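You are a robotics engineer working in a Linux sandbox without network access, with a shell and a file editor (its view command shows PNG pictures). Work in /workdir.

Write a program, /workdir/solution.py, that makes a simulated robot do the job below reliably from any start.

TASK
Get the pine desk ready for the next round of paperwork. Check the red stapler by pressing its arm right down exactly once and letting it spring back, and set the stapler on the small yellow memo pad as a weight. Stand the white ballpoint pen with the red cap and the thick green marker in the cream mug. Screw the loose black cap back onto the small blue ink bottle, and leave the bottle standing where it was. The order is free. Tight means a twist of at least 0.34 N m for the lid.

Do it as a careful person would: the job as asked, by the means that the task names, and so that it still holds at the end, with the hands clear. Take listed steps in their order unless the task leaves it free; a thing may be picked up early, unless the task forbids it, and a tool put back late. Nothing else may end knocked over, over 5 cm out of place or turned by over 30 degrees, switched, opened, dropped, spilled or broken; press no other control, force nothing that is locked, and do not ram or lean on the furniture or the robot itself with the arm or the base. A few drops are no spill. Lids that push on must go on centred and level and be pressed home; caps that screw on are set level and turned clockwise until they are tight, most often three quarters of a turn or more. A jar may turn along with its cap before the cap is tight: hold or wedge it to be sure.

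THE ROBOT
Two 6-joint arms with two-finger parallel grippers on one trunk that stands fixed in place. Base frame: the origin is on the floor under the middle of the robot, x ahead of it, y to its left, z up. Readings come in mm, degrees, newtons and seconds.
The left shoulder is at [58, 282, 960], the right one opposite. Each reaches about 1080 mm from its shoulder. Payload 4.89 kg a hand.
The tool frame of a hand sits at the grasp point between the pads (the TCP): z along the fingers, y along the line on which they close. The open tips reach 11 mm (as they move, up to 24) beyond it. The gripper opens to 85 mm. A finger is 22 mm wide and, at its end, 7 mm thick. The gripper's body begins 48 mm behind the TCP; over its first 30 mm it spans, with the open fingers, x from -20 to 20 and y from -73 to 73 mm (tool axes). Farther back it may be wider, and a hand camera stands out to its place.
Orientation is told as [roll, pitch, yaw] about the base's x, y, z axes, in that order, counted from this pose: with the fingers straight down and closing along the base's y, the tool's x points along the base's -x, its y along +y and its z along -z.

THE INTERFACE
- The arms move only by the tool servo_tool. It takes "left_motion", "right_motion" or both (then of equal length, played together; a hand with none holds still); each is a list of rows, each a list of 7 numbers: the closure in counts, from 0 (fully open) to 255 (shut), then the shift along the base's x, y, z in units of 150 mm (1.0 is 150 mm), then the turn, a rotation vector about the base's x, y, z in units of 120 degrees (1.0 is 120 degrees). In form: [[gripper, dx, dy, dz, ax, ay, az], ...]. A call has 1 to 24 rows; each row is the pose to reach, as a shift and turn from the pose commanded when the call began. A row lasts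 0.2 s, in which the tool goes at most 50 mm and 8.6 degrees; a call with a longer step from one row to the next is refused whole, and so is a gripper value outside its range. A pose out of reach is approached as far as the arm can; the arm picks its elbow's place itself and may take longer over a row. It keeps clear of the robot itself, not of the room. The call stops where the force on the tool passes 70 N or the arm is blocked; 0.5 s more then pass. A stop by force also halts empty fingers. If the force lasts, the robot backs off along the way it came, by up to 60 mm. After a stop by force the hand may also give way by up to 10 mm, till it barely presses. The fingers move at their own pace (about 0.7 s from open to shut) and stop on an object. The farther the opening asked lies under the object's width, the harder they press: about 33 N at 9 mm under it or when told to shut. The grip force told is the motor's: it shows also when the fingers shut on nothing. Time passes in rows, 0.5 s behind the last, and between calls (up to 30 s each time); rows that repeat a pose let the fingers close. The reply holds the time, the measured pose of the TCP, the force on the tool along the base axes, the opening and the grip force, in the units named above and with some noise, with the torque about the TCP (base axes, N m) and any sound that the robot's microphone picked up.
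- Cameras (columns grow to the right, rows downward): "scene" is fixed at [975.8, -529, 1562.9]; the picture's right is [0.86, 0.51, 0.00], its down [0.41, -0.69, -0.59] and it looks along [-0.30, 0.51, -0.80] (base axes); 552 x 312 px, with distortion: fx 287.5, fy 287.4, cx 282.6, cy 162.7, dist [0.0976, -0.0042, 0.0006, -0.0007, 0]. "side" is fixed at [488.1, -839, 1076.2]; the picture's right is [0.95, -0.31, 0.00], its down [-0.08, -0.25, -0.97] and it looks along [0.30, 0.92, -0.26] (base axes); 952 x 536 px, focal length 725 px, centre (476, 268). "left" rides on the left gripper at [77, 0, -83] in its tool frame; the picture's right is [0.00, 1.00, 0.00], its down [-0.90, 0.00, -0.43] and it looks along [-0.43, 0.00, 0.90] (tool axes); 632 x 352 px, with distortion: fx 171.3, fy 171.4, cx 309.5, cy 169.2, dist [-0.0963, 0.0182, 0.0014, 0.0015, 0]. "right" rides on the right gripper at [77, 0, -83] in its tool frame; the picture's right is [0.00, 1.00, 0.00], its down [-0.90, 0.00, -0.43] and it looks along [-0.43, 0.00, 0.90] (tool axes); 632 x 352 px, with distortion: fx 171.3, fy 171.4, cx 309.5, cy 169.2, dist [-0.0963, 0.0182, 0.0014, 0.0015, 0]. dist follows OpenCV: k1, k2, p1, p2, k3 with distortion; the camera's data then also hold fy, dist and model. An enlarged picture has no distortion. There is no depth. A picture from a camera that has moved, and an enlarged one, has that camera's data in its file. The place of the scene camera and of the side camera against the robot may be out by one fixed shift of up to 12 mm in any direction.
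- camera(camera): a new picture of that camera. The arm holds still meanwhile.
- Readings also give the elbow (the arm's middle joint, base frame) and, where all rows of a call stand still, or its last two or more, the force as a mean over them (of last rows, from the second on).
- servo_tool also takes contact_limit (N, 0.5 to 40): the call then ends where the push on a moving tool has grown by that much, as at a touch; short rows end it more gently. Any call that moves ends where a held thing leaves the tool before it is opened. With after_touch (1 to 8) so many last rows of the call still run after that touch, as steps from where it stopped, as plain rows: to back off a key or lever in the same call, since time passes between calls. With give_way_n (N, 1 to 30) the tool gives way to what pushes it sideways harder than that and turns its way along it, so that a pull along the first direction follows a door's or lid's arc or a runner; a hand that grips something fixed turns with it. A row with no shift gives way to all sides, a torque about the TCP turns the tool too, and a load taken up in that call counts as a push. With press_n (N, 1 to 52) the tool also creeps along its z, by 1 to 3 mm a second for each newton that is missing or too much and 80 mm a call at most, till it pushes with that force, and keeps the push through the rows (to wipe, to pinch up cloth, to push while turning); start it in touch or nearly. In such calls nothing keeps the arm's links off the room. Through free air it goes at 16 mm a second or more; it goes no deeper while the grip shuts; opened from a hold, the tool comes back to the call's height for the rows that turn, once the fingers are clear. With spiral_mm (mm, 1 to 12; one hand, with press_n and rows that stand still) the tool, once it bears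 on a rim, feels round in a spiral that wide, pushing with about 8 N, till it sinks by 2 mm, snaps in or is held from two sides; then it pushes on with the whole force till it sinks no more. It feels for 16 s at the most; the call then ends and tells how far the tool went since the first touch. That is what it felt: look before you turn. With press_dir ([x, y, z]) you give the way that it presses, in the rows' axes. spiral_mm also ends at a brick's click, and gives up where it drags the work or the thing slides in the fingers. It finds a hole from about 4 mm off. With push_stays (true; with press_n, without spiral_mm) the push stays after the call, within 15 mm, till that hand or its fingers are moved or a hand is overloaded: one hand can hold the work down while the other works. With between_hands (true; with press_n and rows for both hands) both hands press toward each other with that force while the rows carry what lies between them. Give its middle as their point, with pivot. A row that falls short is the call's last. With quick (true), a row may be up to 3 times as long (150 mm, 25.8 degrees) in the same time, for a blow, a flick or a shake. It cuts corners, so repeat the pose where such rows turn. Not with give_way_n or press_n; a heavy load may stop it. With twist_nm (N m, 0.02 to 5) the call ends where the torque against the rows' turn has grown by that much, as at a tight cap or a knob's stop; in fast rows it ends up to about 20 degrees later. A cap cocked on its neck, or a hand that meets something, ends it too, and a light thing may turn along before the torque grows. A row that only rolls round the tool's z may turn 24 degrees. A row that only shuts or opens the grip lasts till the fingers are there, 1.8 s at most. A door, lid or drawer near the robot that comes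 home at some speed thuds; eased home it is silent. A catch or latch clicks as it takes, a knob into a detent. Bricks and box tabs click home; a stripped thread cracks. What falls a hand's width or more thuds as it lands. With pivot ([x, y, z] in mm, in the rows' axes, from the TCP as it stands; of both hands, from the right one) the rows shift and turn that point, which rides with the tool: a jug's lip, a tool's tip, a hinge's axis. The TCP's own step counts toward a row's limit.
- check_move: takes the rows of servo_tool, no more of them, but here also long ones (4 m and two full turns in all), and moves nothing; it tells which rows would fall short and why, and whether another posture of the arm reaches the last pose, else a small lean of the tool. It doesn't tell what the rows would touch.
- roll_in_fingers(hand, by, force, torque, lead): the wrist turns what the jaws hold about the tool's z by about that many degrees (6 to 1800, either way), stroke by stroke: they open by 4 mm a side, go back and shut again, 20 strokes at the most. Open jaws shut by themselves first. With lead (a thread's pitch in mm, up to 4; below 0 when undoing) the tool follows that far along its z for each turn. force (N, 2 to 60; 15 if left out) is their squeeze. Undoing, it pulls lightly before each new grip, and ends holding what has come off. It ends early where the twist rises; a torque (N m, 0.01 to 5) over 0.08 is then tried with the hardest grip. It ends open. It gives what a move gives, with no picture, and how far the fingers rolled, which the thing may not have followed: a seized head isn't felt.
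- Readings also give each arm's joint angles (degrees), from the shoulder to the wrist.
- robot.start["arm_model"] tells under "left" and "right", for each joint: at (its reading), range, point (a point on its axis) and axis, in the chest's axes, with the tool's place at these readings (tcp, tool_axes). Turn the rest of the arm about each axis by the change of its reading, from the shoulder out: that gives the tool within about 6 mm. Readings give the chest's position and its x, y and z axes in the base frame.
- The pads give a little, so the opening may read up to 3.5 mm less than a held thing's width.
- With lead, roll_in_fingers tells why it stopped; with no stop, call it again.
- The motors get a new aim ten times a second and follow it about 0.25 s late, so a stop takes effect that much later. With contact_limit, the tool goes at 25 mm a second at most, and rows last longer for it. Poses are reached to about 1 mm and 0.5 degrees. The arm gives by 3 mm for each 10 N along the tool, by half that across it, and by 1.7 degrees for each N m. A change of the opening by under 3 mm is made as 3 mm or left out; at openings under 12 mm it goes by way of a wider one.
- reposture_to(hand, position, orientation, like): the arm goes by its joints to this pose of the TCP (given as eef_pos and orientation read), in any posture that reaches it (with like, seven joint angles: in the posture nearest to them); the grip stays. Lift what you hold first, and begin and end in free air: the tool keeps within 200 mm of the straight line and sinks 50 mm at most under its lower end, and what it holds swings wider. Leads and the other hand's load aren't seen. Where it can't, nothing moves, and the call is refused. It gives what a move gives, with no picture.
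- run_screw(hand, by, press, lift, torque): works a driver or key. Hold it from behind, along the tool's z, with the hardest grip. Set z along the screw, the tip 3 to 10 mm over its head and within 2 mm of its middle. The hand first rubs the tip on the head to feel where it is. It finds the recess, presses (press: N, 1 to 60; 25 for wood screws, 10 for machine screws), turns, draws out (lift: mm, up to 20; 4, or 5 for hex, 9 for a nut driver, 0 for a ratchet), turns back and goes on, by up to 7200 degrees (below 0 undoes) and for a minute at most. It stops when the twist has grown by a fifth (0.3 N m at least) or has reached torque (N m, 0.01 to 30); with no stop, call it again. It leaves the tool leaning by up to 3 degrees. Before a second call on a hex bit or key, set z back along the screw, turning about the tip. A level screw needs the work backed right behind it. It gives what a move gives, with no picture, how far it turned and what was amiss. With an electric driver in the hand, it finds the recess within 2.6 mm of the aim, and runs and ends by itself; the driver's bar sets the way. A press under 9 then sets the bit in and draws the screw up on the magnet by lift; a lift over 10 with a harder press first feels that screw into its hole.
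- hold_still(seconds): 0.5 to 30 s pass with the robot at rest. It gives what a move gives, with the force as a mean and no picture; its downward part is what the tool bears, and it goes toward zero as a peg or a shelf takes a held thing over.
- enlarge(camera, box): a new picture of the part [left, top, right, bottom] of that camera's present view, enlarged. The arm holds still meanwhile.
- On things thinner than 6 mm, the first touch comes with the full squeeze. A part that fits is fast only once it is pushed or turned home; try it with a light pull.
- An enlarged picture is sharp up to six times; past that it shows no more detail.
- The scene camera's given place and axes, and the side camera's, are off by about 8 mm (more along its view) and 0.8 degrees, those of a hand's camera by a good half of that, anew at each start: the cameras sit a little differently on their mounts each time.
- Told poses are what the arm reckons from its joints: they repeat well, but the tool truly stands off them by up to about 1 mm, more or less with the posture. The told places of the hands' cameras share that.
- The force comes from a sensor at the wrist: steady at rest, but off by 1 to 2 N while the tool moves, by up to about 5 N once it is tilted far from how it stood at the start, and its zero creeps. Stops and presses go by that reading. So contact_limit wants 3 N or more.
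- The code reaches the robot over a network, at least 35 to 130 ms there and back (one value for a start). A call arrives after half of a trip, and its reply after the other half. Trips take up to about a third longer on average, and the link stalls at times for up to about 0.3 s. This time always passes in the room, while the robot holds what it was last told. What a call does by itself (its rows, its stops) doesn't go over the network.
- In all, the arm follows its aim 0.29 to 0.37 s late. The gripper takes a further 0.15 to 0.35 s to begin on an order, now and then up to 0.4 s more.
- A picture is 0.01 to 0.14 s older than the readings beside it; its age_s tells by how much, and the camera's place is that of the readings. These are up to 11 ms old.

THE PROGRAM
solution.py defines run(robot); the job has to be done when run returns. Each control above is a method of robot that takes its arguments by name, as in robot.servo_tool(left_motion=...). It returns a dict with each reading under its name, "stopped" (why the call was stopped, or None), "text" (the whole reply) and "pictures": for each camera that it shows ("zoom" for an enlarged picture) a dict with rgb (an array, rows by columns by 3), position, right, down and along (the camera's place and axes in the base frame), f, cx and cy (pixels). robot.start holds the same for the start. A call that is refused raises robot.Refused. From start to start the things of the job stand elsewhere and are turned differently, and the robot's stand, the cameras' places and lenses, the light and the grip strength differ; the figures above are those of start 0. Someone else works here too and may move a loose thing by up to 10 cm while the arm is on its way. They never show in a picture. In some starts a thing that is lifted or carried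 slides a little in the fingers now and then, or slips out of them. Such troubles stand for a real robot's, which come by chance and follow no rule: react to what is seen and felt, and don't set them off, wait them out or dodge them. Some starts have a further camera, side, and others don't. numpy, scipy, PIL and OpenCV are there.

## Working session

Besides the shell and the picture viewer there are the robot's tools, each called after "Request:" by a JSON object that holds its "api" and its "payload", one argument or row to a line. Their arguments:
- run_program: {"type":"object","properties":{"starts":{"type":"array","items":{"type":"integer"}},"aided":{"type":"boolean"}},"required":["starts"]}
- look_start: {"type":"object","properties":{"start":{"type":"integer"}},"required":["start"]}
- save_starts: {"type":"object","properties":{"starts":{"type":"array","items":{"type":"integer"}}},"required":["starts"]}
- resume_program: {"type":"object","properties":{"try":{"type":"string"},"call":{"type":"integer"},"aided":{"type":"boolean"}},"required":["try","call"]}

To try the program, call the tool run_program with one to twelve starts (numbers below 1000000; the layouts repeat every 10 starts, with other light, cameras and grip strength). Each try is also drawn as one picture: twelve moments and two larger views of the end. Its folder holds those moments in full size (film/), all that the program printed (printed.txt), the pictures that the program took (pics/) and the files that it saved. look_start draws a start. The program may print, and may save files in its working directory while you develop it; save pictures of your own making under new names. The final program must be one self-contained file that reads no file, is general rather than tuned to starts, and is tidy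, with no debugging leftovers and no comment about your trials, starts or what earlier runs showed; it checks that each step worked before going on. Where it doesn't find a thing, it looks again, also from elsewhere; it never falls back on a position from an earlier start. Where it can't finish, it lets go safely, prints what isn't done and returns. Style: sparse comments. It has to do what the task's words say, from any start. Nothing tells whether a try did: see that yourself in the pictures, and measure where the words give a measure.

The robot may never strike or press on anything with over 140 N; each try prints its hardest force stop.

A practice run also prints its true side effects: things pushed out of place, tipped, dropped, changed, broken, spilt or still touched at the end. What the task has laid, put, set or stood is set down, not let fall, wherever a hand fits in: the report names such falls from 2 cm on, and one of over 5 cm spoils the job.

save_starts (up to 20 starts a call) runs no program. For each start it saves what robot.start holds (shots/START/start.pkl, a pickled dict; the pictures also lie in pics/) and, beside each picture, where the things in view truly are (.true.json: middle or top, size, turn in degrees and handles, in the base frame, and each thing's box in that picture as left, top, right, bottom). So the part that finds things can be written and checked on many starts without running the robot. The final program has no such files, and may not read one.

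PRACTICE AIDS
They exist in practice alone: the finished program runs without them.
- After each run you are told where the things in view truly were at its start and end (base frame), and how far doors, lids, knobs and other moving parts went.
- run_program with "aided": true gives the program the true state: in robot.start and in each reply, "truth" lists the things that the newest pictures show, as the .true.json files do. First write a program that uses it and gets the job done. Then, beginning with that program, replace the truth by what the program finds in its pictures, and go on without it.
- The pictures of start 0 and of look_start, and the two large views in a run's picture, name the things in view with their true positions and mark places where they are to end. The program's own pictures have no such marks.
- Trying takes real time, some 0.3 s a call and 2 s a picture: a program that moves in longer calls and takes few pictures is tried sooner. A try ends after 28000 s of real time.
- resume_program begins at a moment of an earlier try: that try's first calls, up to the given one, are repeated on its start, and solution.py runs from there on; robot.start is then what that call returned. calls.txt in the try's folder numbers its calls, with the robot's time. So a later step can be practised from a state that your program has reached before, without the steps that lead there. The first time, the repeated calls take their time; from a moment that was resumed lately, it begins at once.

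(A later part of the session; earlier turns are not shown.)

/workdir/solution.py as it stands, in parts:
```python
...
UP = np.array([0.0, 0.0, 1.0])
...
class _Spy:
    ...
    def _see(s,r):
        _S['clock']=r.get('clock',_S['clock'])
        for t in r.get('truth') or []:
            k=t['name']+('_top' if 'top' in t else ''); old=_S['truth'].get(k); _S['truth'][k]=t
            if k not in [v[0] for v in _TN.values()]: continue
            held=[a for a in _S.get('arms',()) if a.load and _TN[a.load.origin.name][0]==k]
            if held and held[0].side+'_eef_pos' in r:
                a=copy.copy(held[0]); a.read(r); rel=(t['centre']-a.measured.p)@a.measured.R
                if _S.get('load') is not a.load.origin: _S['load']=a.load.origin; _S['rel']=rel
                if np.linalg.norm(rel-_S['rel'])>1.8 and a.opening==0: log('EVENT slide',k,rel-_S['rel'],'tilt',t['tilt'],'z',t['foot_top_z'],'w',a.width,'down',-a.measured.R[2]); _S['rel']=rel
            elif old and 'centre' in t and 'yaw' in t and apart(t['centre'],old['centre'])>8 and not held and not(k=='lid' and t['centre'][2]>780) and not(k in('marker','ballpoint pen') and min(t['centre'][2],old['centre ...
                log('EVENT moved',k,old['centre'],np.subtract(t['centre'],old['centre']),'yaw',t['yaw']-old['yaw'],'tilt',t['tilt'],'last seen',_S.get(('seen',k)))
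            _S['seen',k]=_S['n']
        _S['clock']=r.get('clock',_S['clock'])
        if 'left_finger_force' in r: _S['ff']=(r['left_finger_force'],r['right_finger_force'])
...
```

```bash
cd /workdir && ./ev 024 "EVENT|FAILED|bad seat|let go|weigh|wrung|feel cap" 190
```

```text
== 024_start23
[36 78] feel cap True [-0.6 -0.3 15. ] [ 0.7 -0.3 1. ] {c: [834, 261, 805], yaw: -7, tilt: 0, z: [800, 811]}
[36 78] bad seat {c: [834, 261, 805], yaw: -7, tilt: 0, z: [800, 811]} {c: [834, 265, 773], yaw: -176, tilt: 0, z: [747, 800]} [ 3.4 -2.1 0. ]
[37 80] let go {c: [824, 211, 752], yaw: -16, tilt: 180, z: [747, 758]} {c: [834, 265, 773], yaw: -176, tilt: 0, z: [747, 800]}
[39 82] FAILED Setback: the fingers did not close on the cap
[41 84] let go {c: [824, 211, 752], yaw: -16, tilt: 180, z: [747, 758]} {c: [835, 264, 773], yaw: -175, tilt: 0, z: [747, 800]}
[75 142] feel cap True [ 0.5 0.5 15. ] [ 0.1 -0.4 1.3] {c: [836, 263, 805], yaw: -16, tilt: 180, z: [800, 811]}
[75 142] bad seat {c: [836, 263, 805], yaw: -16, tilt: 180, z: [800, 811]} {c: [835, 264, 773], yaw: -175, tilt: 0, z: [747, 800]} [ 0.8 -1.8 -0. ]
[76 144] let go {c: [836, 263, 805], yaw: -16, tilt: 180, z: [800, 811]} {c: [835, 264, 773], yaw: -175, tilt: 0, z: [747, 800]}
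[82 154] let go {c: [836, 262, 805], yaw: -126, tilt: 180, z: [800, 811]} {c: [837, 264, 773], yaw: 160, tilt: 0, z: [747, 800]}
[88 166] let go {c: [836, 262, 805], yaw: 124, tilt: 180, z: [800, 811]} {c: [839, 262, 773], yaw: 138, tilt: 0, z: [747, 800]}
[94 179] let go {c: [836, 262, 805], yaw: 14, tilt: 180, z: [800, 811]} {c: [839, 263, 773], yaw: 128, tilt: 0, z: [747, 800]}
[100 192] let go {c: [836, 262, 805], yaw: -96, tilt: 180, z: [800, 811]} {c: [839, 262, 773], yaw: 108, tilt: 0, z: [747, 800]}
[101 195] weigh -0.7
[104 200] weigh -0.6
[104 200] FAILED Setback: the cap did not take the thread
[105 201] EVENT slide lid [-0. 0.5 -7.4] tilt 179 z [803, 815] w 29.7 down [-0. -0. 1.]
[108 209] feel cap True [-0.1 0. 4.8] [0.2 0.2 1.3] {c: [824, 211, 758], yaw: 14, tilt: 179, z: [752, 764]}
[109 210] let go {c: [822, 213, 752], yaw: 14, tilt: 180, z: [747, 758]} {c: [839, 262, 773], yaw: 108, tilt: 0, z: [747, 800]}
[111 212] let go {c: [822, 213, 752], yaw: 14, tilt: 180, z: [747, 758]} {c: [839, 262, 773], yaw: 108, tilt: 0, z: [747, 800]}
[147 270] feel cap True [-0.3 -0.2 14.9] [ 0.3 -0.1 0.4] {c: [834, 263, 805], yaw: 13, tilt: 180, z: [800, 811]}
[149 273] feel cap True [-0. 0.3 14.8] [0. 0.2 1.4] {c: [839, 262, 805], yaw: 13, tilt: 180, z: [800, 811]}
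[151 276] feel cap True [ 0.1 -0.1 14.9] [0.3 0.5 1.7] {c: [839, 260, 805], yaw: 13, tilt: 180, z: [800, 811]}
[153 278] feel cap True [-0.1 -0.6 14.8] [ 0.2 -0.2 1.3] {c: [838, 261, 805], yaw: 13, tilt: 180, z: [800, 811]}
[155 281] feel cap True [ 0. 1.1 14.8] [ 0. -0.1 1. ] {c: [840, 262, 805], yaw: 13, tilt: 180, z: [800, 811]}
[157 284] feel cap True [ 0.7 -0.9 15.2] [ 0.7 -0.1 1.1] {c: [839, 261, 805], yaw: 13, tilt: 180, z: [800, 811]}
[159 286] feel cap True [-0.2 -0.2 14.7] [ 0.1 -0.3 1.4] {c: [840, 261, 805], yaw: 13, tilt: 180, z: [800, 811]}
[161 289] feel cap True [-0. 0.5 14.9] [ 0.1 -0.2 1.6] {c: [838, 263, 805], yaw: 13, tilt: 180, z: [800, 811]}
[163 292] feel cap True [-0.5 0.4 14.8] [0.2 0.2 0.9] {c: [837, 262, 805], yaw: 13, tilt: 180, z: [800, 811]}
[165 294] feel cap True [-0.2 -0.5 14.8] [0.3 0.4 0.7] {c: [839, 262, 805], yaw: 13, tilt: 180, z: [800, 811]}
[167 297] feel cap True [-0.2 0. 14.9] [0.2 0.6 1.4] {c: [839, 260, 805], yaw: 13, tilt: 180, z: [800, 811]}
[169 300] feel cap True [ 0.8 0.1 15. ] [ 0.2 -0.1 1.3] {c: [841, 259, 805], yaw: 13, tilt: 180, z: [800, 811]}
[171 302] feel cap True [ 0.1 -0.2 14.8] [0. 0.3 0.9] {c: [841, 261, 805], yaw: 13, tilt: 180, z: [800, 811]}
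[173 305] feel cap True [-0.5 -0.6 14.9] [0.3 0.2 1.1] {c: [836, 261, 805], yaw: 13, tilt: 180, z: [800, 811]}
[175 308] feel cap True [-0.1 0.9 14.6] [0.2 0. 0.9] {c: [838, 263, 805], yaw: 13, tilt: 180, z: [800, 811]}
[177 310] feel cap True [ 0.5 0.4 15. ] [0. 0.2 0.9] {c: [840, 264, 805], yaw: 13, tilt: 180, z: [800, 811]}
[179 313] feel cap True [-0. -0.5 14.9] [0.3 0.3 0.8] {c: [840, 259, 805], yaw: 13, tilt: 180, z: [800, 811]}
[181 316] feel cap True [-0.2 0.3 14.9] [0.5 0.1 1.7] {c: [837, 259, 805], yaw: 13, tilt: 180, z: [800, 811]}
[183 318] feel cap True [ 0. -0.2 15. ] [0.1 0.1 0.8] {c: [841, 263, 805], yaw: 13, tilt: 180, z: [800, 811]}
[185 321] feel cap True [ 0. -0.3 14.9] [0.1 0. 0.9] {c: [838, 261, 805], yaw: 13, tilt: 180, z: [800, 811]}
[187 324] feel cap True [-0.1 0.4 14.8] [0.2 0.1 1.8] {c: [840, 262, 805], yaw: 13, tilt: 180, z: [800, 811]}
[189 326] feel cap True [-0.4 -0.1 14.9] [ 0.3 -0.1 0.9] {c: [839, 263, 805], yaw: 13, tilt: 180, z: [800, 811]}
[191 329] feel cap True [ 0.2 0. 14.9] [-0.1 -0.2 1.5] {c: [839, 258, 805], yaw: 13, tilt: 180, z: [800, 811]}
[193 332] feel cap True [ 0.2 -0. 14.8] [ 0.1 -0.1 1.3] {c: [840, 260, 805], yaw: 13, tilt: 180, z: [800, 811]}
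[195 334] feel cap True [ 0.5 0. 14.9] [0.3 0.1 1.1] {c: [836, 262, 805], yaw: 13, tilt: 180, z: [800, 811]}
[197 337] feel cap True [-0.4 -0.2 15.2] [ 0.1 -0.3 0.9] {c: [837, 264, 805], yaw: 13, tilt: 180, z: [800, 811]}
[199 340] feel cap True [ 0.1 -0.1 14.9] [0.3 0.3 1.1] {c: [842, 260, 805], yaw: 13, tilt: 180, z: [800, 811]}
[201 342] feel cap True [ 0. 0.5 14.9] [ 0.2 -0.1 1.3] {c: [839, 265, 805], yaw: 13, tilt: 180, z: [800, 811]}
[203 345] feel cap True [-0.1 -0.4 14.8] [0. 0.2 1.2] {c: [842, 261, 805], yaw: 13, tilt: 180, z: [800, 811]}
[205 348] feel cap True [-0.3 -0.2 15. ] [-0.2 0.1 1.4] {c: [835, 259, 805], yaw: 13, tilt: 180, z: [800, 811]}
[207 350] feel cap True [ 0.4 0.7 15.1] [-0.5 -0.2 1.1] {c: [836, 264, 805], yaw: 13, tilt: 180, z: [800, 811]}
[209 353] feel cap True [-0.8 -0.5 15. ] [0.1 0.1 1.1] {c: [838, 259, 805], yaw: 13, tilt: 180, z: [800, 811]}
[211 356] feel cap True [ 1.1 -0.3 14.9] [0.3 0. 0.8] {c: [839, 264, 805], yaw: 13, tilt: 180, z: [800, 811]}
[213 358] feel cap True [-0.3 0.4 14.9] [-0.3 -0.1 1.2] {c: [841, 264, 805], yaw: 13, tilt: 180, z: [800, 811]}
[215 361] feel cap True [ 0. -0.1 14.8] [0. 0.2 1.2] {c: [837, 258, 805], yaw: 13, tilt: 180, z: [800, 811]}
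[217 364] feel cap True [-0.3 0.5 14.8] [ 0.1 -0.1 1.3] {c: [835, 261, 805], yaw: 13, tilt: 180, z: [800, 811]}
[219 366] feel cap True [ 0.6 -0.6 14.7] [0.3 0.1 1. ] {c: [842, 257, 805], yaw: 13, tilt: 180, z: [800, 811]}
[220 368] let go {c: [842, 257, 805], yaw: 13, tilt: 180, z: [800, 811]} {c: [839, 262, 773], yaw: 108, tilt: 0, z: [747, 800]}
[224 376] EVENT moved ink bottle [840, 262, 774] [ 7. -4. 0.] yaw -51 tilt 2 last seen 223
[226 378] let go {c: [842, 260, 805], yaw: -97, tilt: 180, z: [800, 811]} {c: [848, 259, 773], yaw: 56, tilt: 0, z: [747, 800]}
[232 391] let go {c: [842, 258, 805], yaw: 155, tilt: 180, z: [800, 811]} {c: [847, 256, 773], yaw: 30, tilt: 0, z: [747, 800]}
[238 404] let go {c: [841, 260, 805], yaw: 46, tilt: 180, z: [800, 811]} {c: [845, 256, 773], yaw: 24, tilt: 0, z: [747, 800]}
[244 418] let go {c: [842, 259, 805], yaw: -64, tilt: 180, z: [800, 811]} {c: [844, 257, 773], yaw: 14, tilt: 0, z: [747, 800]}
[245 421] weigh -0.6
[248 426] weigh -0.3
[248 426] FAILED Setback: the cap did not take the thread
[249 427] EVENT slide lid [-1.8 0.7 -4.1] tilt 180 z [801, 812] w 29.7 down [-0. -0. 1.]
[252 435] feel cap True [-0.3 -0.5 4.4] [ 0.3 -0.1 1.1] {c: [823, 214, 755], yaw: 46, tilt: 180, z: [750, 761]}
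[253 437] let go {c: [823, 214, 755], yaw: 46, tilt: 180, z: [750, 761]} {c: [844, 257, 773], yaw: 14, tilt: 0, z: [747, 800]}
[255 439] let go {c: [823, 214, 755], yaw: 46, tilt: 180, z: [750, 761]} {c: [844, 257, 773], yaw: 14, tilt: 0, z: [747, 800]}
[291 496] feel cap True [-0.3 0.9 15.1] [0.3 0.2 1.9] {c: [839, 260, 805], yaw: 46, tilt: 180, z: [800, 811]}
[293 499] feel cap True [ 0.2 -0.7 14.9] [-0.1 0.3 1.5] {c: [844, 256, 805], yaw: 46, tilt: 180, z: [800, 811]}
[295 501] feel cap True [ 0.2 0.8 14.9] [-0.2 0.2 1.5] {c: [843, 258, 805], yaw: 46, tilt: 180, z: [800, 811]}
[297 504] feel cap True [ 0.1 -0.9 15. ] [0.2 0.4 0.8] {c: [842, 256, 805], yaw: 46, tilt: 180, z: [800, 811]}
[299 507] feel cap True [-0.2 0.3 14.9] [-0.6 0. 1.3] {c: [844, 257, 805], yaw: 46, tilt: 180, z: [800, 811]}
[301 509] feel cap True [-0.1 -0. 15. ] [0.2 0.1 1.1] {c: [845, 256, 805], yaw: 46, tilt: 180, z: [800, 811]}
[303 512] feel cap True [ 0.5 0.3 15.1] [ 0.1 -0.1 0.6] {c: [843, 257, 805], yaw: 46, tilt: 180, z: [800, 811]}
[305 515] feel cap True [-0.3 0.1 15.1] [-0.2 0.4 1.4] {c: [843, 255, 805], yaw: 46, tilt: 180, z: [800, 811]}
[307 517] feel cap True [-0. -0.1 15.1] [0.1 0.1 1.3] {c: [842, 257, 805], yaw: 46, tilt: 180, z: [800, 811]}
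[309 520] feel cap True [-0.5 0.1 15.1] [-0.1 0.4 1.3] {c: [844, 254, 805], yaw: 46, tilt: 180, z: [800, 811]}
[311 523] feel cap True [ 0.4 0.1 15. ] [-0.5 0.1 1. ] {c: [842, 255, 805], yaw: 45, tilt: 180, z: [800, 811]}
[313 525] feel cap True [ 0.4 -0.2 15.1] [-0.4 0.4 1.1] {c: [842, 258, 805], yaw: 45, tilt: 180, z: [800, 811]}
[315 528] feel cap True [-0.4 -0.4 15. ] [-0.1 -0.2 1. ] {c: [845, 257, 805], yaw: 45, tilt: 180, z: [800, 811]}
[317 531] feel cap True [ 0.1 0.6 15. ] [-0.1 0.3 1.4] {c: [845, 259, 805], yaw: 45, tilt: 180, z: [800, 811]}
[319 533] feel cap True [-0.4 -0.2 15. ] [0.1 0. 1.4] {c: [845, 255, 805], yaw: 45, tilt: 180, z: [800, 811]}
[321 536] feel cap True [ 0.6 0. 15. ] [-0.1 0.5 1.5] {c: [843, 253, 805], yaw: 45, tilt: 180, z: [800, 811]}
[323 538] feel cap True [-0.4 0.1 15.1] [ 0.1 -0.2 1.3] {c: [844, 258, 805], yaw: 45, tilt: 180, z: [800, 811]}
[325 541] feel cap True [ 0.3 -0.4 15.1] [-0.3 0.3 1.4] {c: [843, 259, 805], yaw: 45, tilt: 180, z: [800, 811]}
[327 544] feel cap True [ 0.2 0.4 14.9] [0. 0.1 1.5] {c: [840, 257, 805], yaw: 45, tilt: 180, z: [800, 811]}
[329 546] feel cap True [-0.4 -0.1 14.9] [0.2 0.3 0.9] {c: [845, 254, 805], yaw: 45, tilt: 180, z: [800, 811]}
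[331 549] feel cap True [-0.1 -0. 14.8] [ 0.2 -0.1 0.6] {c: [846, 257, 805], yaw: 45, tilt: 180, z: [800, 811]}
[333 552] feel cap True [-0. -0.5 15.4] [-0.3 0.5 1.7] {c: [843, 256, 805], yaw: 45, tilt: 179, z: [800, 811]}
[335 554] feel cap True [-0.2 0.4 15. ] [0.2 0.2 1.5] {c: [841, 258, 805], yaw: 45, tilt: 180, z: [800, 811]}
[337 557] feel cap True [ 0.2 -0.1 15. ] [0.4 0. 1.1] {c: [841, 254, 805], yaw: 45, tilt: 180, z: [800, 811]}
[339 560] feel cap True [ 0. -0.1 14.9] [-0.1 0. 1.5] {c: [846, 258, 805], yaw: 45, tilt: 180, z: [800, 811]}
[341 562] feel cap True [ 0.4 -0.1 14.9] [ 0.1 -0.2 1. ] {c: [842, 259, 805], yaw: 45, tilt: 180, z: [800, 811]}
[343 565] feel cap True [-0.8 -0. 15. ] [0.2 0.2 1.6] {c: [845, 254, 805], yaw: 45, tilt: 180, z: [800, 811]}
[345 568] feel cap True [ 0.7 0.1 15. ] [-0.2 0.2 1. ] {c: [841, 255, 805], yaw: 45, tilt: 180, z: [800, 811]}
[347 570] feel cap True [ 0. 0.3 14.8] [-0.2 -0.1 1.5] {c: [844, 253, 805], yaw: 45, tilt: 180, z: [800, 811]}
[349 573] feel cap True [-0.9 0. 15.1] [0.3 0.2 1.2] {c: [846, 256, 805], yaw: 45, tilt: 180, z: [800, 811]}
[351 576] feel cap True [ 0.7 -0.5 15. ] [0. 0. 1.3] {c: [845, 256, 805], yaw: 45, tilt: 180, z: [800, 811]}
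[353 578] feel cap True [-0. 0.3 15. ] [0. 0.2 1.6] {c: [841, 258, 805], yaw: 45, tilt: 180, z: [800, 811]}
[355 581] feel cap True [ 0.3 0.1 15. ] [-0.2 0.2 1.3] {c: [842, 257, 805], yaw: 45, tilt: 180, z: [800, 811]}
[357 584] feel cap True [-0.5 0.5 15. ] [ 0.3 -0.3 1.7] {c: [846, 255, 805], yaw: 45, tilt: 180, z: [800, 811]}
[359 586] feel cap True [ 0.5 -0.4 15.2] [0. 0.4 1.3] {c: [844, 260, 805], yaw: 45, tilt: 180, z: [800, 811]}
[361 589] feel cap True [-0.4 0.3 14.9] [-0.1 -0.1 1.8] {c: [847, 257, 805], yaw: 45, tilt: 180, z: [800, 811]}
[363 592] feel cap True [ 0.2 0.4 15.1] [0.1 0.5 1.3] {c: [846, 253, 805], yaw: 45, tilt: 180, z: [800, 811]}
[364 593] let go {c: [845, 253, 805], yaw: 45, tilt: 180, z: [800, 811]} {c: [844, 257, 773], yaw: 14, tilt: 0, z: [747, 800]}
[370 604] let go {c: [847, 251, 805], yaw: -64, tilt: 180, z: [800, 811]} {c: [848, 253, 773], yaw: -19, tilt: 0, z: [747, 800]}
[376 617] let go {c: [845, 252, 805], yaw: -174, tilt: 180, z: [800, 811]} {c: [848, 253, 773], yaw: -24, tilt: 0, z: [747, 800]}
[382 630] let go {c: [846, 252, 805], yaw: 76, tilt: 180, z: [800, 811]} {c: [847, 253, 773], yaw: -26, tilt: 0, z: [747, 800]}
[388 644] let go {c: [846, 251, 805], yaw: -34, tilt: 180, z: [800, 811]} {c: [847, 253, 773], yaw: -30, tilt: 0, z: [747, 800]}
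[389 646] weigh -0.5
[392 652] weigh -0.4
[392 652] FAILED Setback: the cap did not take the thread
[393 653] EVENT slide lid [-0.9 -0.4 -5.3] tilt 180 z [802, 813] w 29.7 down [ 0. -0. 1.]
[396 662] feel cap True [-0.1 -0.7 5.2] [-0.1 0.4 1.3] {c: [823, 214, 756], yaw: 76, tilt: 180, z: [751, 762]}
[397 663] let go {c: [823, 214, 756], yaw: 76, tilt: 180, z: [751, 762]} {c: [847, 253, 773], yaw: -30, tilt: 0, z: [747, 800]}
[399 665] let go {c: [823, 214, 756], yaw: 76, tilt: 180, z: [751, 762]} {c: [847, 253, 773], yaw: -30, tilt: 0, z: [747, 800]}
[435 721] feel cap True [ 0.2 -0.2 14.8] [-0.1 0.1 1.3] {c: [843, 255, 805], yaw: 76, tilt: 180, z: [800, 811]}
[437 723] feel cap True [-0.5 -0.2 15.2] [0.2 0.2 1.7] {c: [847, 253, 805], yaw: 76, tilt: 180, z: [800, 811]}
[439 726] feel cap True [ 0.2 0.1 15. ] [0. 0.3 0.9] {c: [848, 254, 805], yaw: 76, tilt: 180, z: [800, 811]}
[441 728] feel cap True [-0.2 0.3 15.1] [0.2 0.3 1.1] {c: [848, 252, 805], yaw: 76, tilt: 180, z: [800, 811]}
[443 731] feel cap True [ 0. -0. 15.1] [0.5 0.2 2.2] {c: [847, 254, 805], yaw: 76, tilt: 180, z: [800, 811]}
[445 734] feel cap True [ 0. -0.4 14.9] [0. 0.1 1.3] {c: [846, 251, 805], yaw: 76, tilt: 180, z: [800, 811]}
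[447 736] feel cap True [ 0.7 0.4 15. ] [0.4 0.2 1.6] {c: [846, 253, 805], yaw: 76, tilt: 180, z: [800, 811]}
[449 739] feel cap True [-0.3 -0.3 14.9] [0. 0.3 1.2] {c: [849, 252, 805], yaw: 76, tilt: 180, z: [800, 811]}
[451 742] feel cap True [-0.7 -0.1 15. ] [ 0.2 -0.1 1.4] {c: [847, 255, 805], yaw: 76, tilt: 180, z: [800, 811]}
[453 744] feel cap True [-0. 0.6 15.2] [-0.1 0.3 2. ] {c: [848, 252, 805], yaw: 76, tilt: 180, z: [800, 811]}
[455 747] feel cap True [ 0.2 0. 14.8] [0.3 0.3 1.4] {c: [845, 252, 805], yaw: 76, tilt: 180, z: [800, 811]}
[457 750] feel cap True [-0. -0.5 15. ] [0.3 0. 1.6] {c: [849, 254, 805], yaw: 76, tilt: 180, z: [800, 811]}
[459 752] feel cap True [ 0.5 -0.1 15. ] [0.1 0.3 1.6] {c: [846, 254, 805], yaw: 76, tilt: 180, z: [800, 811]}
[461 755] feel cap True [-0.2 0.4 14.9] [-0.2 -0.2 1.3] {c: [847, 251, 805], yaw: 76, tilt: 180, z: [800, 811]}
[463 758] feel cap True [-0.5 -0.3 14.9] [-0.3 0.3 2.3] {c: [844, 253, 805], yaw: 76, tilt: 180, z: [800, 811]}
[465 760] feel cap True [ 0.5 0.3 14.9] [ 0.2 -0.1 1.6] {c: [849, 256, 805], yaw: 76, tilt: 180, z: [800, 811]}
[467 763] feel cap True [ 0.4 0.3 15. ] [-0.1 0.1 1.2] {c: [849, 251, 805], yaw: 76, tilt: 180, z: [800, 811]}
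[469 765] feel cap True [-0.4 -0.5 14.9] [0.3 0.9 1. ] {c: [847, 250, 805], yaw: 76, tilt: 180, z: [800, 811]}
[471 768] feel cap True [ 0.2 -0.2 14.9] [0.2 0.1 1.3] {c: [850, 253, 805], yaw: 76, tilt: 180, z: [800, 811]}
[473 771] feel cap True [-0.1 0.4 14.8] [0.7 0.3 1.6] {c: [846, 256, 805], yaw: 76, tilt: 180, z: [800, 811]}
[475 773] feel cap True [ 0.1 -0.4 14.9] [0.4 0.4 1.3] {c: [845, 250, 805], yaw: 76, tilt: 180, z: [800, 811]}
< truncated lines 141-298 >
...3] feel cap True [-0. 0.3 15.6] [-0.1 -0.2 1.2] {c: [725, 400, 801], yaw: -9, tilt: 179, z: [795, 807]}
[314 535] feel cap True [-0.5 -0.1 15.4] [ 0.3 -0.5 1.2] {c: [722, 404, 801], yaw: -9, tilt: 179, z: [795, 807]}
[316 538] feel cap True [ 0.5 -0. 15.3] [ 0. -0.4 0.9] {c: [724, 400, 801], yaw: -9, tilt: 179, z: [795, 807]}
[318 540] feel cap True [ 0.2 0.2 15.5] [ 0.6 -0.5 1.6] {c: [725, 402, 801], yaw: -9, tilt: 179, z: [795, 807]}
[320 543] feel cap True [-0.4 0.1 15.6] [ 0.2 -0.2 0.7] {c: [726, 403, 801], yaw: -9, tilt: 180, z: [795, 807]}
[322 546] feel cap True [ 0.1 -0.5 15.5] [ 0.4 -0.2 1.1] {c: [724, 404, 801], yaw: -9, tilt: 180, z: [795, 807]}
[324 548] feel cap True [-0.5 0.6 15.6] [0.3 0. 1. ] {c: [722, 402, 801], yaw: -9, tilt: 179, z: [795, 807]}
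[326 551] feel cap True [ 0.9 -0.5 15.7] [ 0.3 -0.3 1.3] {c: [728, 401, 801], yaw: -9, tilt: 179, z: [795, 807]}
[328 553] feel cap True [-0.4 0.2 15.4] [ 0.7 -0.3 1.3] {c: [723, 401, 801], yaw: -9, tilt: 179, z: [795, 807]}
[330 556] feel cap True [-0.3 -0.5 15.4] [0.3 0. 1.3] {c: [727, 400, 801], yaw: -9, tilt: 180, z: [795, 807]}
[332 558] feel cap True [ 0.5 0.3 15.3] [0.5 0. 1.2] {c: [724, 403, 801], yaw: -9, tilt: 180, z: [795, 807]}
[334 561] feel cap True [-0.4 0.1 15.4] [-0.1 -0.3 1.2] {c: [725, 399, 801], yaw: -9, tilt: 179, z: [795, 807]}
[336 564] feel cap True [ 0.1 -0.5 15.4] [ 0.2 -0.1 1.2] {c: [723, 398, 801], yaw: -9, tilt: 179, z: [795, 807]}
[338 566] feel cap True [-0.3 0.5 15.6] [0. 0. 1.6] {c: [726, 405, 801], yaw: -9, tilt: 179, z: [795, 807]}
[340 569] feel cap True [ 0.1 0.1 15.5] [0.3 0.2 0.7] {c: [727, 403, 801], yaw: -9, tilt: 180, z: [795, 807]}
[342 571] feel cap True [ 0.7 -0.2 15.5] [0.5 0.1 0.8] {c: [722, 400, 801], yaw: -9, tilt: 179, z: [795, 807]}
[344 574] feel cap True [-0.5 -0.3 15.3] [ 0.6 -0.3 1.2] {c: [720, 403, 801], yaw: -9, tilt: 179, z: [795, 807]}
[346 576] feel cap True [-0.1 -0.1 15.4] [ 0.5 -0.1 1.3] {c: [723, 400, 801], yaw: -10, tilt: 180, z: [795, 807]}
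[348 579] feel cap True [ 0.6 0.4 15.3] [-0.2 -0.2 1.3] {c: [723, 402, 801], yaw: -9, tilt: 179, z: [795, 807]}
[350 582] feel cap True [-0.8 0.4 15.2] [ 0.2 -0.3 0.9] {c: [722, 405, 801], yaw: -9, tilt: 179, z: [795, 807]}
[352 584] feel cap True [ 0. -0.6 15.3] [0. 0. 0.7] {c: [727, 401, 801], yaw: -9, tilt: 179, z: [795, 807]}
[354 587] feel cap True [ 0.4 0.5 15.5] [0.6 0. 1.5] {c: [724, 401, 801], yaw: -9, tilt: 179, z: [795, 807]}
[356 589] feel cap True [ 0. -0.2 15.4] [0.4 0.1 0.7] {c: [727, 403, 801], yaw: -9, tilt: 180, z: [795, 806]}
[358 592] feel cap True [-0.6 0.1 15.3] [0.3 0.2 1.2] {c: [724, 405, 801], yaw: -9, tilt: 179, z: [795, 807]}
[360 594] feel cap True [ 0.7 -0.4 15.5] [ 0.3 -0.4 0.9] {c: [721, 400, 801], yaw: -9, tilt: 180, z: [795, 807]}
[362 597] feel cap True [-0.1 0.5 15.2] [ 0. -0.6 1.5] {c: [724, 399, 801], yaw: -9, tilt: 180, z: [795, 807]}
[364 600] feel cap True [-0.3 -0.3 15.2] [ 0.5 -0.4 1.6] {c: [721, 403, 801], yaw: -10, tilt: 180, z: [795, 806]}
[365 601] let go {c: [721, 403, 801], yaw: -10, tilt: 180, z: [795, 806]} {c: [724, 402, 769], yaw: 176, tilt: 0, z: [742, 795]}
[371 611] let go {c: [722, 403, 801], yaw: -120, tilt: 180, z: [795, 806]} {c: [720, 402, 769], yaw: 154, tilt: 0, z: [742, 795]}
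[377 624] let go {c: [721, 403, 801], yaw: 130, tilt: 180, z: [795, 806]} {c: [722, 407, 769], yaw: 134, tilt: 0, z: [742, 795]}
[383 638] let go {c: [721, 403, 801], yaw: 19, tilt: 180, z: [795, 806]} {c: [724, 409, 769], yaw: 122, tilt: 0, z: [742, 795]}
[389 652] let go {c: [720, 403, 801], yaw: -91, tilt: 180, z: [795, 806]} {c: [727, 411, 769], yaw: 114, tilt: 0, z: [742, 795]}
[390 654] weigh 0.5
[393 660] weigh 0.7
[393 660] FAILED Setback: the cap did not take the thread
[394 661] EVENT slide lid [-1.7 0.3 -5.7] tilt 180 z [797, 808] w 29.6 down [0.4 0. 0.9]
[397 669] feel cap True [0.4 0.2 4.4] [-0.3 0.5 0.5] {c: [677, 433, 752], yaw: -161, tilt: 180, z: [746, 757]}
[398 670] let go {c: [677, 433, 752], yaw: -161, tilt: 180, z: [746, 757]} {c: [727, 411, 769], yaw: 114, tilt: 0, z: [742, 795]}
[400 672] let go {c: [677, 433, 752], yaw: -161, tilt: 180, z: [746, 757]} {c: [727, 411, 769], yaw: 114, tilt: 0, z: [742, 795]}
[436 733] feel cap True [ 0.2 -0.8 14.9] [ 0.2 -0.1 0.7] {c: [722, 409, 801], yaw: -70, tilt: 180, z: [795, 806]}
[438 736] feel cap True [-0.5 0.1 15.1] [-0.3 0. 1.3] {c: [726, 410, 801], yaw: -70, tilt: 180, z: [795, 806]}
[440 738] feel cap True [ 0.6 -0.3 15.1] [ 0.3 -0.2 1.2] {c: [728, 410, 801], yaw: -70, tilt: 180, z: [795, 806]}
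[442 741] feel cap True [-0.6 0.3 15.2] [ 0.3 -0.3 1.1] {c: [727, 411, 801], yaw: -70, tilt: 180, z: [795, 806]}
[444 744] feel cap True [ 0.9 -0.3 15.1] [0. 0. 0.9] {c: [727, 409, 801], yaw: -70, tilt: 180, z: [795, 807]}
[446 746] feel cap True [-0.2 -0.4 14.9] [0.2 0.2 0.3] {c: [725, 409, 801], yaw: -70, tilt: 180, z: [795, 806]}
[448 749] feel cap True [-0.4 0.4 15. ] [-0.3 -0.5 1.5] {c: [725, 412, 801], yaw: -70, tilt: 180, z: [795, 806]}
[450 751] feel cap True [ 0.4 -0.2 15.1] [ 0.4 -0.1 0.6] {c: [729, 411, 801], yaw: -70, tilt: 180, z: [795, 806]}
[452 754] feel cap True [-0.3 -0.4 15. ] [-0.1 -0.1 0.8] {c: [725, 410, 801], yaw: -70, tilt: 180, z: [795, 807]}
[454 756] feel cap True [-0.1 0.7 14.9] [-0.1 -0.2 1.3] {c: [726, 413, 801], yaw: -70, tilt: 180, z: [795, 806]}
[456 759] feel cap True [-0.1 0.4 15.1] [0.1 0.1 0.6] {c: [727, 410, 801], yaw: -70, tilt: 180, z: [795, 806]}
[458 762] feel cap True [-0.1 -0.2 15.1] [-0.2 0. 0.2] {c: [728, 412, 801], yaw: -70, tilt: 180, z: [795, 806]}
[460 764] feel cap True [ 0.7 -0.3 14.9] [0. 0. 0.6] {c: [727, 408, 801], yaw: -70, tilt: 180, z: [795, 806]}
[462 767] feel cap True [-0.4 -0.1 15. ] [-0.1 0. 0.6] {c: [726, 409, 801], yaw: -70, tilt: 180, z: [795, 807]}
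[464 770] feel cap True [-0.4 -0. 15.1] [-0.2 0.1 0.7] {c: [726, 411, 801], yaw: -70, tilt: 180, z: [795, 806]}
[466 772] feel cap True [ 0.2 0.5 15.2] [ 0. -0.4 1.4] {c: [730, 410, 801], yaw: -70, tilt: 180, z: [795, 807]}
[468 775] feel cap True [-0.2 -0.5 15. ] [-0.4 0.1 1.2] {c: [729, 408, 801], yaw: -69, tilt: 180, z: [795, 806]}
[470 777] feel cap True [-0.1 -0.1 15.2] [ 0.5 -0.3 1.4] {c: [727, 413, 801], yaw: -69, tilt: 180, z: [795, 807]}
[472 780] feel cap True [ 0.7 -0. 15.1] [0. 0. 1.2] {c: [724, 410, 801], yaw: -70, tilt: 180, z: [795, 806]}
[474 783] feel cap True [-0.1 0.2 15. ] [-0.3 0. 1.6] {c: [729, 412, 801], yaw: -69, tilt: 180, z: [795, 806]}
[476 785] feel cap True [-0.2 -0. 15.3] [0.1 0.2 1.4] {c: [724, 409, 801], yaw: -69, tilt: 180, z: [795, 807]}
[478 788] feel cap True [ 0.2 -0.2 14.9] [-0.4 -0.2 0.9] {c: [726, 407, 801], yaw: -69, tilt: 180, z: [795, 806]}
[480 790] feel cap True [ 0.1 0.1 15.1] [0.1 0.6 1.1] {c: [728, 410, 801], yaw: -69, tilt: 180, z: [795, 806]}
[482 793] feel cap True [-0. -0. 14.9] [-0.2 0.2 1.7] {c: [729, 409, 801], yaw: -70, tilt: 179, z: [795, 807]}
[484 796] feel cap True [-0.5 0.2 14.9] [ 0.1 -0.3 1. ] {c: [726, 410, 801], yaw: -69, tilt: 180, z: [795, 806]}
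[486 798] feel cap True [ 0.8 0.2 15. ] [-0.5 -0.2 1.2] {c: [725, 413, 801], yaw: -69, tilt: 180, z: [795, 806]}
[488 801] feel cap True [-0.5 -0.2 15. ] [0.2 0.1 1.4] {c: [728, 413, 801], yaw: -69, tilt: 180, z: [795, 806]}
[490 803] feel cap True [ 0.1 -0. 15.2] [0.1 0.1 1.5] {c: [726, 412, 801], yaw: -69, tilt: 179, z: [795, 807]}
[492 806] feel cap True [-0.3 -0.2 15. ] [0.4 0.2 0.8] {c: [723, 410, 801], yaw: -70, tilt: 180, z: [795, 806]}
[494 809] feel cap True [ 0.3 -0.1 14.9] [ 0.7 -0.3 1.1] {c: [724, 412, 801], yaw: -69, tilt: 180, z: [795, 806]}
[496 811] feel cap True [-0.5 0.1 15.2] [0.1 0.2 1.7] {c: [725, 408, 801], yaw: -69, tilt: 179, z: [795, 807]}
[498 814] feel cap True [ 1.1 0.1 14.9] [-0.2 -0.3 1.6] {c: [728, 407, 801], yaw: -69, tilt: 180, z: [795, 806]}
[500 816] feel cap True [-0.8 0.2 15.1] [-0.1 -0.2 1.7] {c: [726, 415, 801], yaw: -69, tilt: 180, z: [795, 806]}
[502 819] feel cap True [-0.1 -0.4 15. ] [0.2 0. 1.4] {c: [727, 408, 801], yaw: -70, tilt: 180, z: [795, 807]}
[504 822] feel cap True [ 0.6 0.1 14.9] [-0.3 0.2 1.8] {c: [731, 412, 801], yaw: -69, tilt: 180, z: [795, 807]}
[506 824] feel cap True [-0.4 -0.1 15. ] [ 0. -0.3 1.3] {c: [724, 413, 801], yaw: -69, tilt: 180, z: [795, 806]}
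[508 827] feel cap True [-0.3 0.3 15. ] [0.2 0. 1. ] {c: [731, 410, 801], yaw: -69, tilt: 180, z: [795, 806]}
[509 828] let go {c: [730, 410, 801], yaw: -69, tilt: 180, z: [795, 806]} {c: [727, 411, 769], yaw: 114, tilt: 0, z: [742, 795]}
[515 839] let go {c: [732, 410, 801], yaw: -179, tilt: 180, z: [795, 806]} {c: [733, 412, 769], yaw: 88, tilt: 0, z: [742, 795]}
[521 852] let go {c: [732, 410, 801], yaw: 71, tilt: 180, z: [795, 806]} {c: [733, 412, 769], yaw: 83, tilt: 0, z: [742, 795]}
[527 865] let go {c: [732, 410, 801], yaw: -39, tilt: 180, z: [795, 806]} {c: [733, 412, 769], yaw: 80, tilt: 0, z: [742, 795]}
[533 878] let go {c: [731, 411, 801], yaw: -149, tilt: 180, z: [795, 806]} {c: [734, 412, 769], yaw: 65, tilt: 0, z: [742, 795]}
[534 880] weigh -0.4
[537 886] weigh -3
[537 886] FAILED Setback: the cap did not take the thread
[538 887] EVENT slide lid [-0.4 0.7 -4.7] tilt 180 z [798, 809] w 29.6 down [ 0. -0. 1.]
[541 893] feel cap True [-0.3 0.1 4.5] [0.3 0.6 0.8] {c: [677, 433, 751], yaw: -129, tilt: 180, z: [746, 757]}
[542 895] let go {c: [677, 433, 751], yaw: -129, tilt: 180, z: [746, 757]} {c: [734, 412, 769], yaw: 65, tilt: 0, z: [742, 795]}
[544 897] let go {c: [677, 433, 751], yaw: -129, tilt: 180, z: [746, 757]} {c: [734, 412, 769], yaw: 65, tilt: 0, z: [742, 795]}
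[580 957] feel cap True [ 0.2 0.9 15.8] [ 0.4 -0.6 1.7] {c: [729, 413, 801], yaw: -38, tilt: 180, z: [795, 807]}
[582 959] feel cap True [ 0.2 -0.3 15.4] [-0.2 0.2 0.7] {c: [734, 412, 801], yaw: -39, tilt: 180, z: [795, 806]}
[584 962] feel cap True [ 0.7 -0. 15.4] [ 0.1 -0.2 1.2] {c: [734, 412, 801], yaw: -38, tilt: 180, z: [795, 807]}
[586 964] feel cap True [-0.6 0.2 15.5] [-0.3 -0.2 1.4] {c: [732, 411, 801], yaw: -38, tilt: 180, z: [795, 807]}
[588 967] feel cap True [-0.1 0. 15.4] [ 0.3 -0.5 0.7] {c: [735, 412, 801], yaw: -39, tilt: 180, z: [795, 806]}
[590 970] feel cap True [ 0.7 -0.1 15.4] [-0.2 -0.5 1. ] {c: [734, 410, 801], yaw: -38, tilt: 180, z: [795, 807]}
[592 972] feel cap True [-0.2 0.2 15.3] [-0.2 -0.3 1.2] {c: [732, 413, 801], yaw: -39, tilt: 180, z: [795, 806]}
[594 975] feel cap True [ 0.2 -0.2 15.5] [-0.2 -0.2 1.9] {c: [734, 413, 801], yaw: -38, tilt: 180, z: [795, 806]}
[596 977] feel cap True [-0.6 0.5 15.6] [ 0.2 -0.3 0.9] {c: [735, 411, 801], yaw: -38, tilt: 179, z: [795, 807]}
[598 980] feel cap True [ 0.2 -0.8 15.4] [ 0.1 -0.2 0.6] {c: [733, 410, 801], yaw: -39, tilt: 180, z: [795, 806]}
[600 982] feel cap True [ 0.4 0.3 15.5] [ 0.1 -0.7 1.2] {c: [733, 414, 801], yaw: -38, tilt: 180, z: [795, 807]}
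[602 985] feel cap True [-0.8 -0.4 15.3] [ 0. -0.4 0.7] {c: [732, 411, 801], yaw: -39, tilt: 180, z: [795, 806]}
[604 988] feel cap True [-0.2 0. 15.2] [-0.3 0.1 1.4] {c: [736, 411, 801], yaw: -38, tilt: 180, z: [795, 806]}
[606 990] feel cap True [ 0.9 0.3 15.4] [ 0.1 -0.2 0.9] {c: [734, 412, 801], yaw: -38, tilt: 179, z: [795, 807]}
[608 993] feel cap True [-0.5 -0.5 15.4] [-0.2 -0.1 1.6] {c: [731, 412, 801], yaw: -39, tilt: 180, z: [795, 806]}
[610 995] feel cap True [-0.4 0.2 15.6] [-0.1 -0.1 0.7] {c: [736, 413, 801], yaw: -38, tilt: 180, z: [795, 807]}
[612 998] feel cap True [ 1.2 0.3 15.7] [ 0.4 -0.3 1.3] {c: [736, 410, 801], yaw: -39, tilt: 179, z: [795, 807]}
[614 1000] feel cap True [-0.5 -0.5 15.5] [ 0.4 -0.2 1.6] {c: [732, 413, 801], yaw: -38, tilt: 180, z: [795, 806]}
[616 1003] feel cap True [-0. 0.7 15.2] [-0.2 -0.5 1.3] {c: [735, 415, 801], yaw: -38, tilt: 180, z: [795, 806]}
[618 1006] feel cap True [-0.5 -0.5 15.3] [ 0.4 -0.2 1.2] {c: [733, 411, 801], yaw: -39, tilt: 180, z: [795, 806]}
[620 1008] feel cap True [ 0.2 0.5 15.7] [ 0.2 -0.2 1.3] {c: [732, 410, 801], yaw: -38, tilt: 180, z: [795, 807]}
[622 1011] feel cap True [-0.1 -0.3 15.4] [-0.5 -0.2 1.2] {c: [734, 409, 801], yaw: -38, tilt: 180, z: [795, 806]}
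[624 1013] feel cap True [ 0.4 0. 15.2] [-0.1 -0.2 0.8] {c: [733, 413, 801], yaw: -39, tilt: 180, z: [795, 806]}
[626 1016] feel cap True [-0.1 0.1 15.4] [ 0.2 -0.5 0.9] {c: [737, 411, 801], yaw: -38, tilt: 179, z: [795, 807]}
[628 1019] feel cap True [-0.6 -0. 15.4] [0.3 0.1 1.1] {c: [732, 414, 801], yaw: -39, tilt: 180, z: [795, 806]}
[630 1021] feel cap True [ 0.9 -0. 15.6] [-0.1 -0.4 0.7] {c: [737, 413, 801], yaw: -38, tilt: 180, z: [795, 807]}
[632 1024] feel cap True [ 0. 0.4 15.6] [ 0.4 -0.2 1. ] {c: [733, 409, 801], yaw: -38, tilt: 180, z: [795, 807]}
[634 1026] feel cap True [-0.6 0.1 15.5] [ 0.2 -0.2 0.8] {c: [731, 411, 801], yaw: -39, tilt: 180, z: [795, 807]}
[636 1029] feel cap True [ 0.1 -0.4 15.5] [ 0.5 -0.2 1. ] {c: [735, 415, 801], yaw: -38, tilt: 180, z: [795, 807]}
[638 1031] feel cap True [ 0.4 0.1 15.4] [ 0.1 -0.3 1.3] {c: [733, 412, 801], yaw: -39, tilt: 180, z: [795, 806]}
[640 1034] feel cap True [-0.4 0.3 15.6] [ 0.2 -0.1 0.8] {c: [734, 410, 801], yaw: -38, tilt: 180, z: [795, 807]}
[642 1036] feel cap True [-0.1 -0.6 15.3] [ 0. -0.4 1.3] {c: [733, 414, 801], yaw: -38, tilt: 180, z: [795, 807]}
[644 1039] feel cap True [-0.2 0.2 15.5] [-0.4 -0.7 1.2] {c: [735, 414, 801], yaw: -39, tilt: 180, z: [795, 807]}
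[646 1042] feel cap True [ 0.2 0.1 15.4] [ 0.3 -0.1 1.3] {c: [731, 410, 801], yaw: -38, tilt: 180, z: [795, 807]}
[648 1044] feel cap True [ 0.1 -0.6 15.5] [ 0. -0.5 1.3] {c: [730, 412, 801], yaw: -39, tilt: 180, z: [795, 807]}
[650 1047] feel cap True [-0.2 -0.1 15.4] [-0.1 -0.3 1.3] {c: [732, 415, 801], yaw: -38, tilt: 180, z: [795, 807]}
[652 1049] feel cap True [ 0.1 0.5 15.4] [ 0. -0.6 1.2] {c: [732, 409, 801], yaw: -39, tilt: 180, z: [795, 807]}
[653 1051] let go {c: [732, 409, 801], yaw: -39, tilt: 180, z: [795, 806]} {c: [734, 412, 769], yaw: 65, tilt: 0, z: [742, 795]}
[659 1061] let go {c: [732, 410, 801], yaw: -149, tilt: 180, z: [795, 806]} {c: [736, 411, 769], yaw: 45, tilt: 0, z: [742, 795]}
[665 1075] let go {c: [732, 410, 801], yaw: 101, tilt: 180, z: [795, 806]} {c: [735, 410, 769], yaw: 39, tilt: 0, z: [742, 795]}
[671 1089] let go {c: [734, 410, 801], yaw: -9, tilt: 180, z: [795, 806]} {c: [735, 412, 769], yaw: 24, tilt: 0, z: [742, 795]}
[677 1102] let go {c: [733, 410, 801], yaw: -119, tilt: 180, z: [795, 806]} {c: [737, 411, 769], yaw: 4, tilt: 0, z: [742, 795]}
[678 1104] weigh -0.5
[681 1110] weigh -2.8
[681 1110] FAILED Setback: the cap did not take the thread
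[682 1110] EVENT slide lid [-2.4 0.4 -5.3] tilt 180 z [798, 809] w 29.2 down [-0. -0. 1.]
[685 1116] feel cap True [ 0. -0.1 4.6] [-0.3 -0.4 1.8] {c: [679, 434, 751], yaw: -99, tilt: 179, z: [746, 757]}
[686 1118] let go {c: [679, 434, 751], yaw: -99, tilt: 179, z: [746, 757]} {c: [737, 411, 769], yaw: 4, tilt: 0, z: [742, 795]}
[688 1120] let go {c: [679, 434, 751], yaw: -99, tilt: 179, z: [746, 757]} {c: [737, 411, 769], yaw: 4, tilt: 0, z: [742, 795]}
```

```bash
cd /workdir
for r in 016_start12 016_start19 017_start12 017_start13 017_start14 017_start19; do echo "== $r $(grep -c 'settle level' runs/$r/solution.py)"; grep -E "stroke|shut cap.*t-?[0-9] |ran down" runs/$r/log.txt | sed -E "s/'//g; s/\.0\b//g; s/ +/ /g; s/foot_top_z/z/g; s/centre/c/g" | cut -c1-170 | grep -v "shut cap" | head -5; done
```

```text
== 016_start12 1
[178 286] ran down {c: [902, 386, 801], yaw: -4, tilt: 0, z: [795, 806]} {c: [902, 386, 776], yaw: 143, tilt: 0, z: [750, 803]}
== 016_start19 1
[58 109] ran down {c: [887, 413, 808], yaw: 107, tilt: 0, z: [803, 814]} {c: [887, 413, 783], yaw: -48, tilt: 0, z: [756, 809]}
== 017_start12 1
[56 106] ran down {c: [898, 385, 801], yaw: 106, tilt: 0, z: [796, 807]} {c: [898, 385, 776], yaw: -138, tilt: 0, z: [750, 803]}
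== 017_start13 1
[52 103] ran down {c: [836, 266, 804], yaw: 133, tilt: 0, z: [799, 810]} {c: [836, 266, 779], yaw: 178, tilt: 0, z: [753, 806]}
== 017_start14 1
[52 109] ran down {c: [802, 390, 802], yaw: 109, tilt: 0, z: [796, 807]} {c: [802, 390, 776], yaw: -79, tilt: 0, z: [750, 803]}
== 017_start19 1
[52 101] ran down {c: [888, 413, 808], yaw: 107, tilt: 0, z: [803, 814]} {c: [888, 413, 783], yaw: -52, tilt: 0, z: [756, 809]}
```

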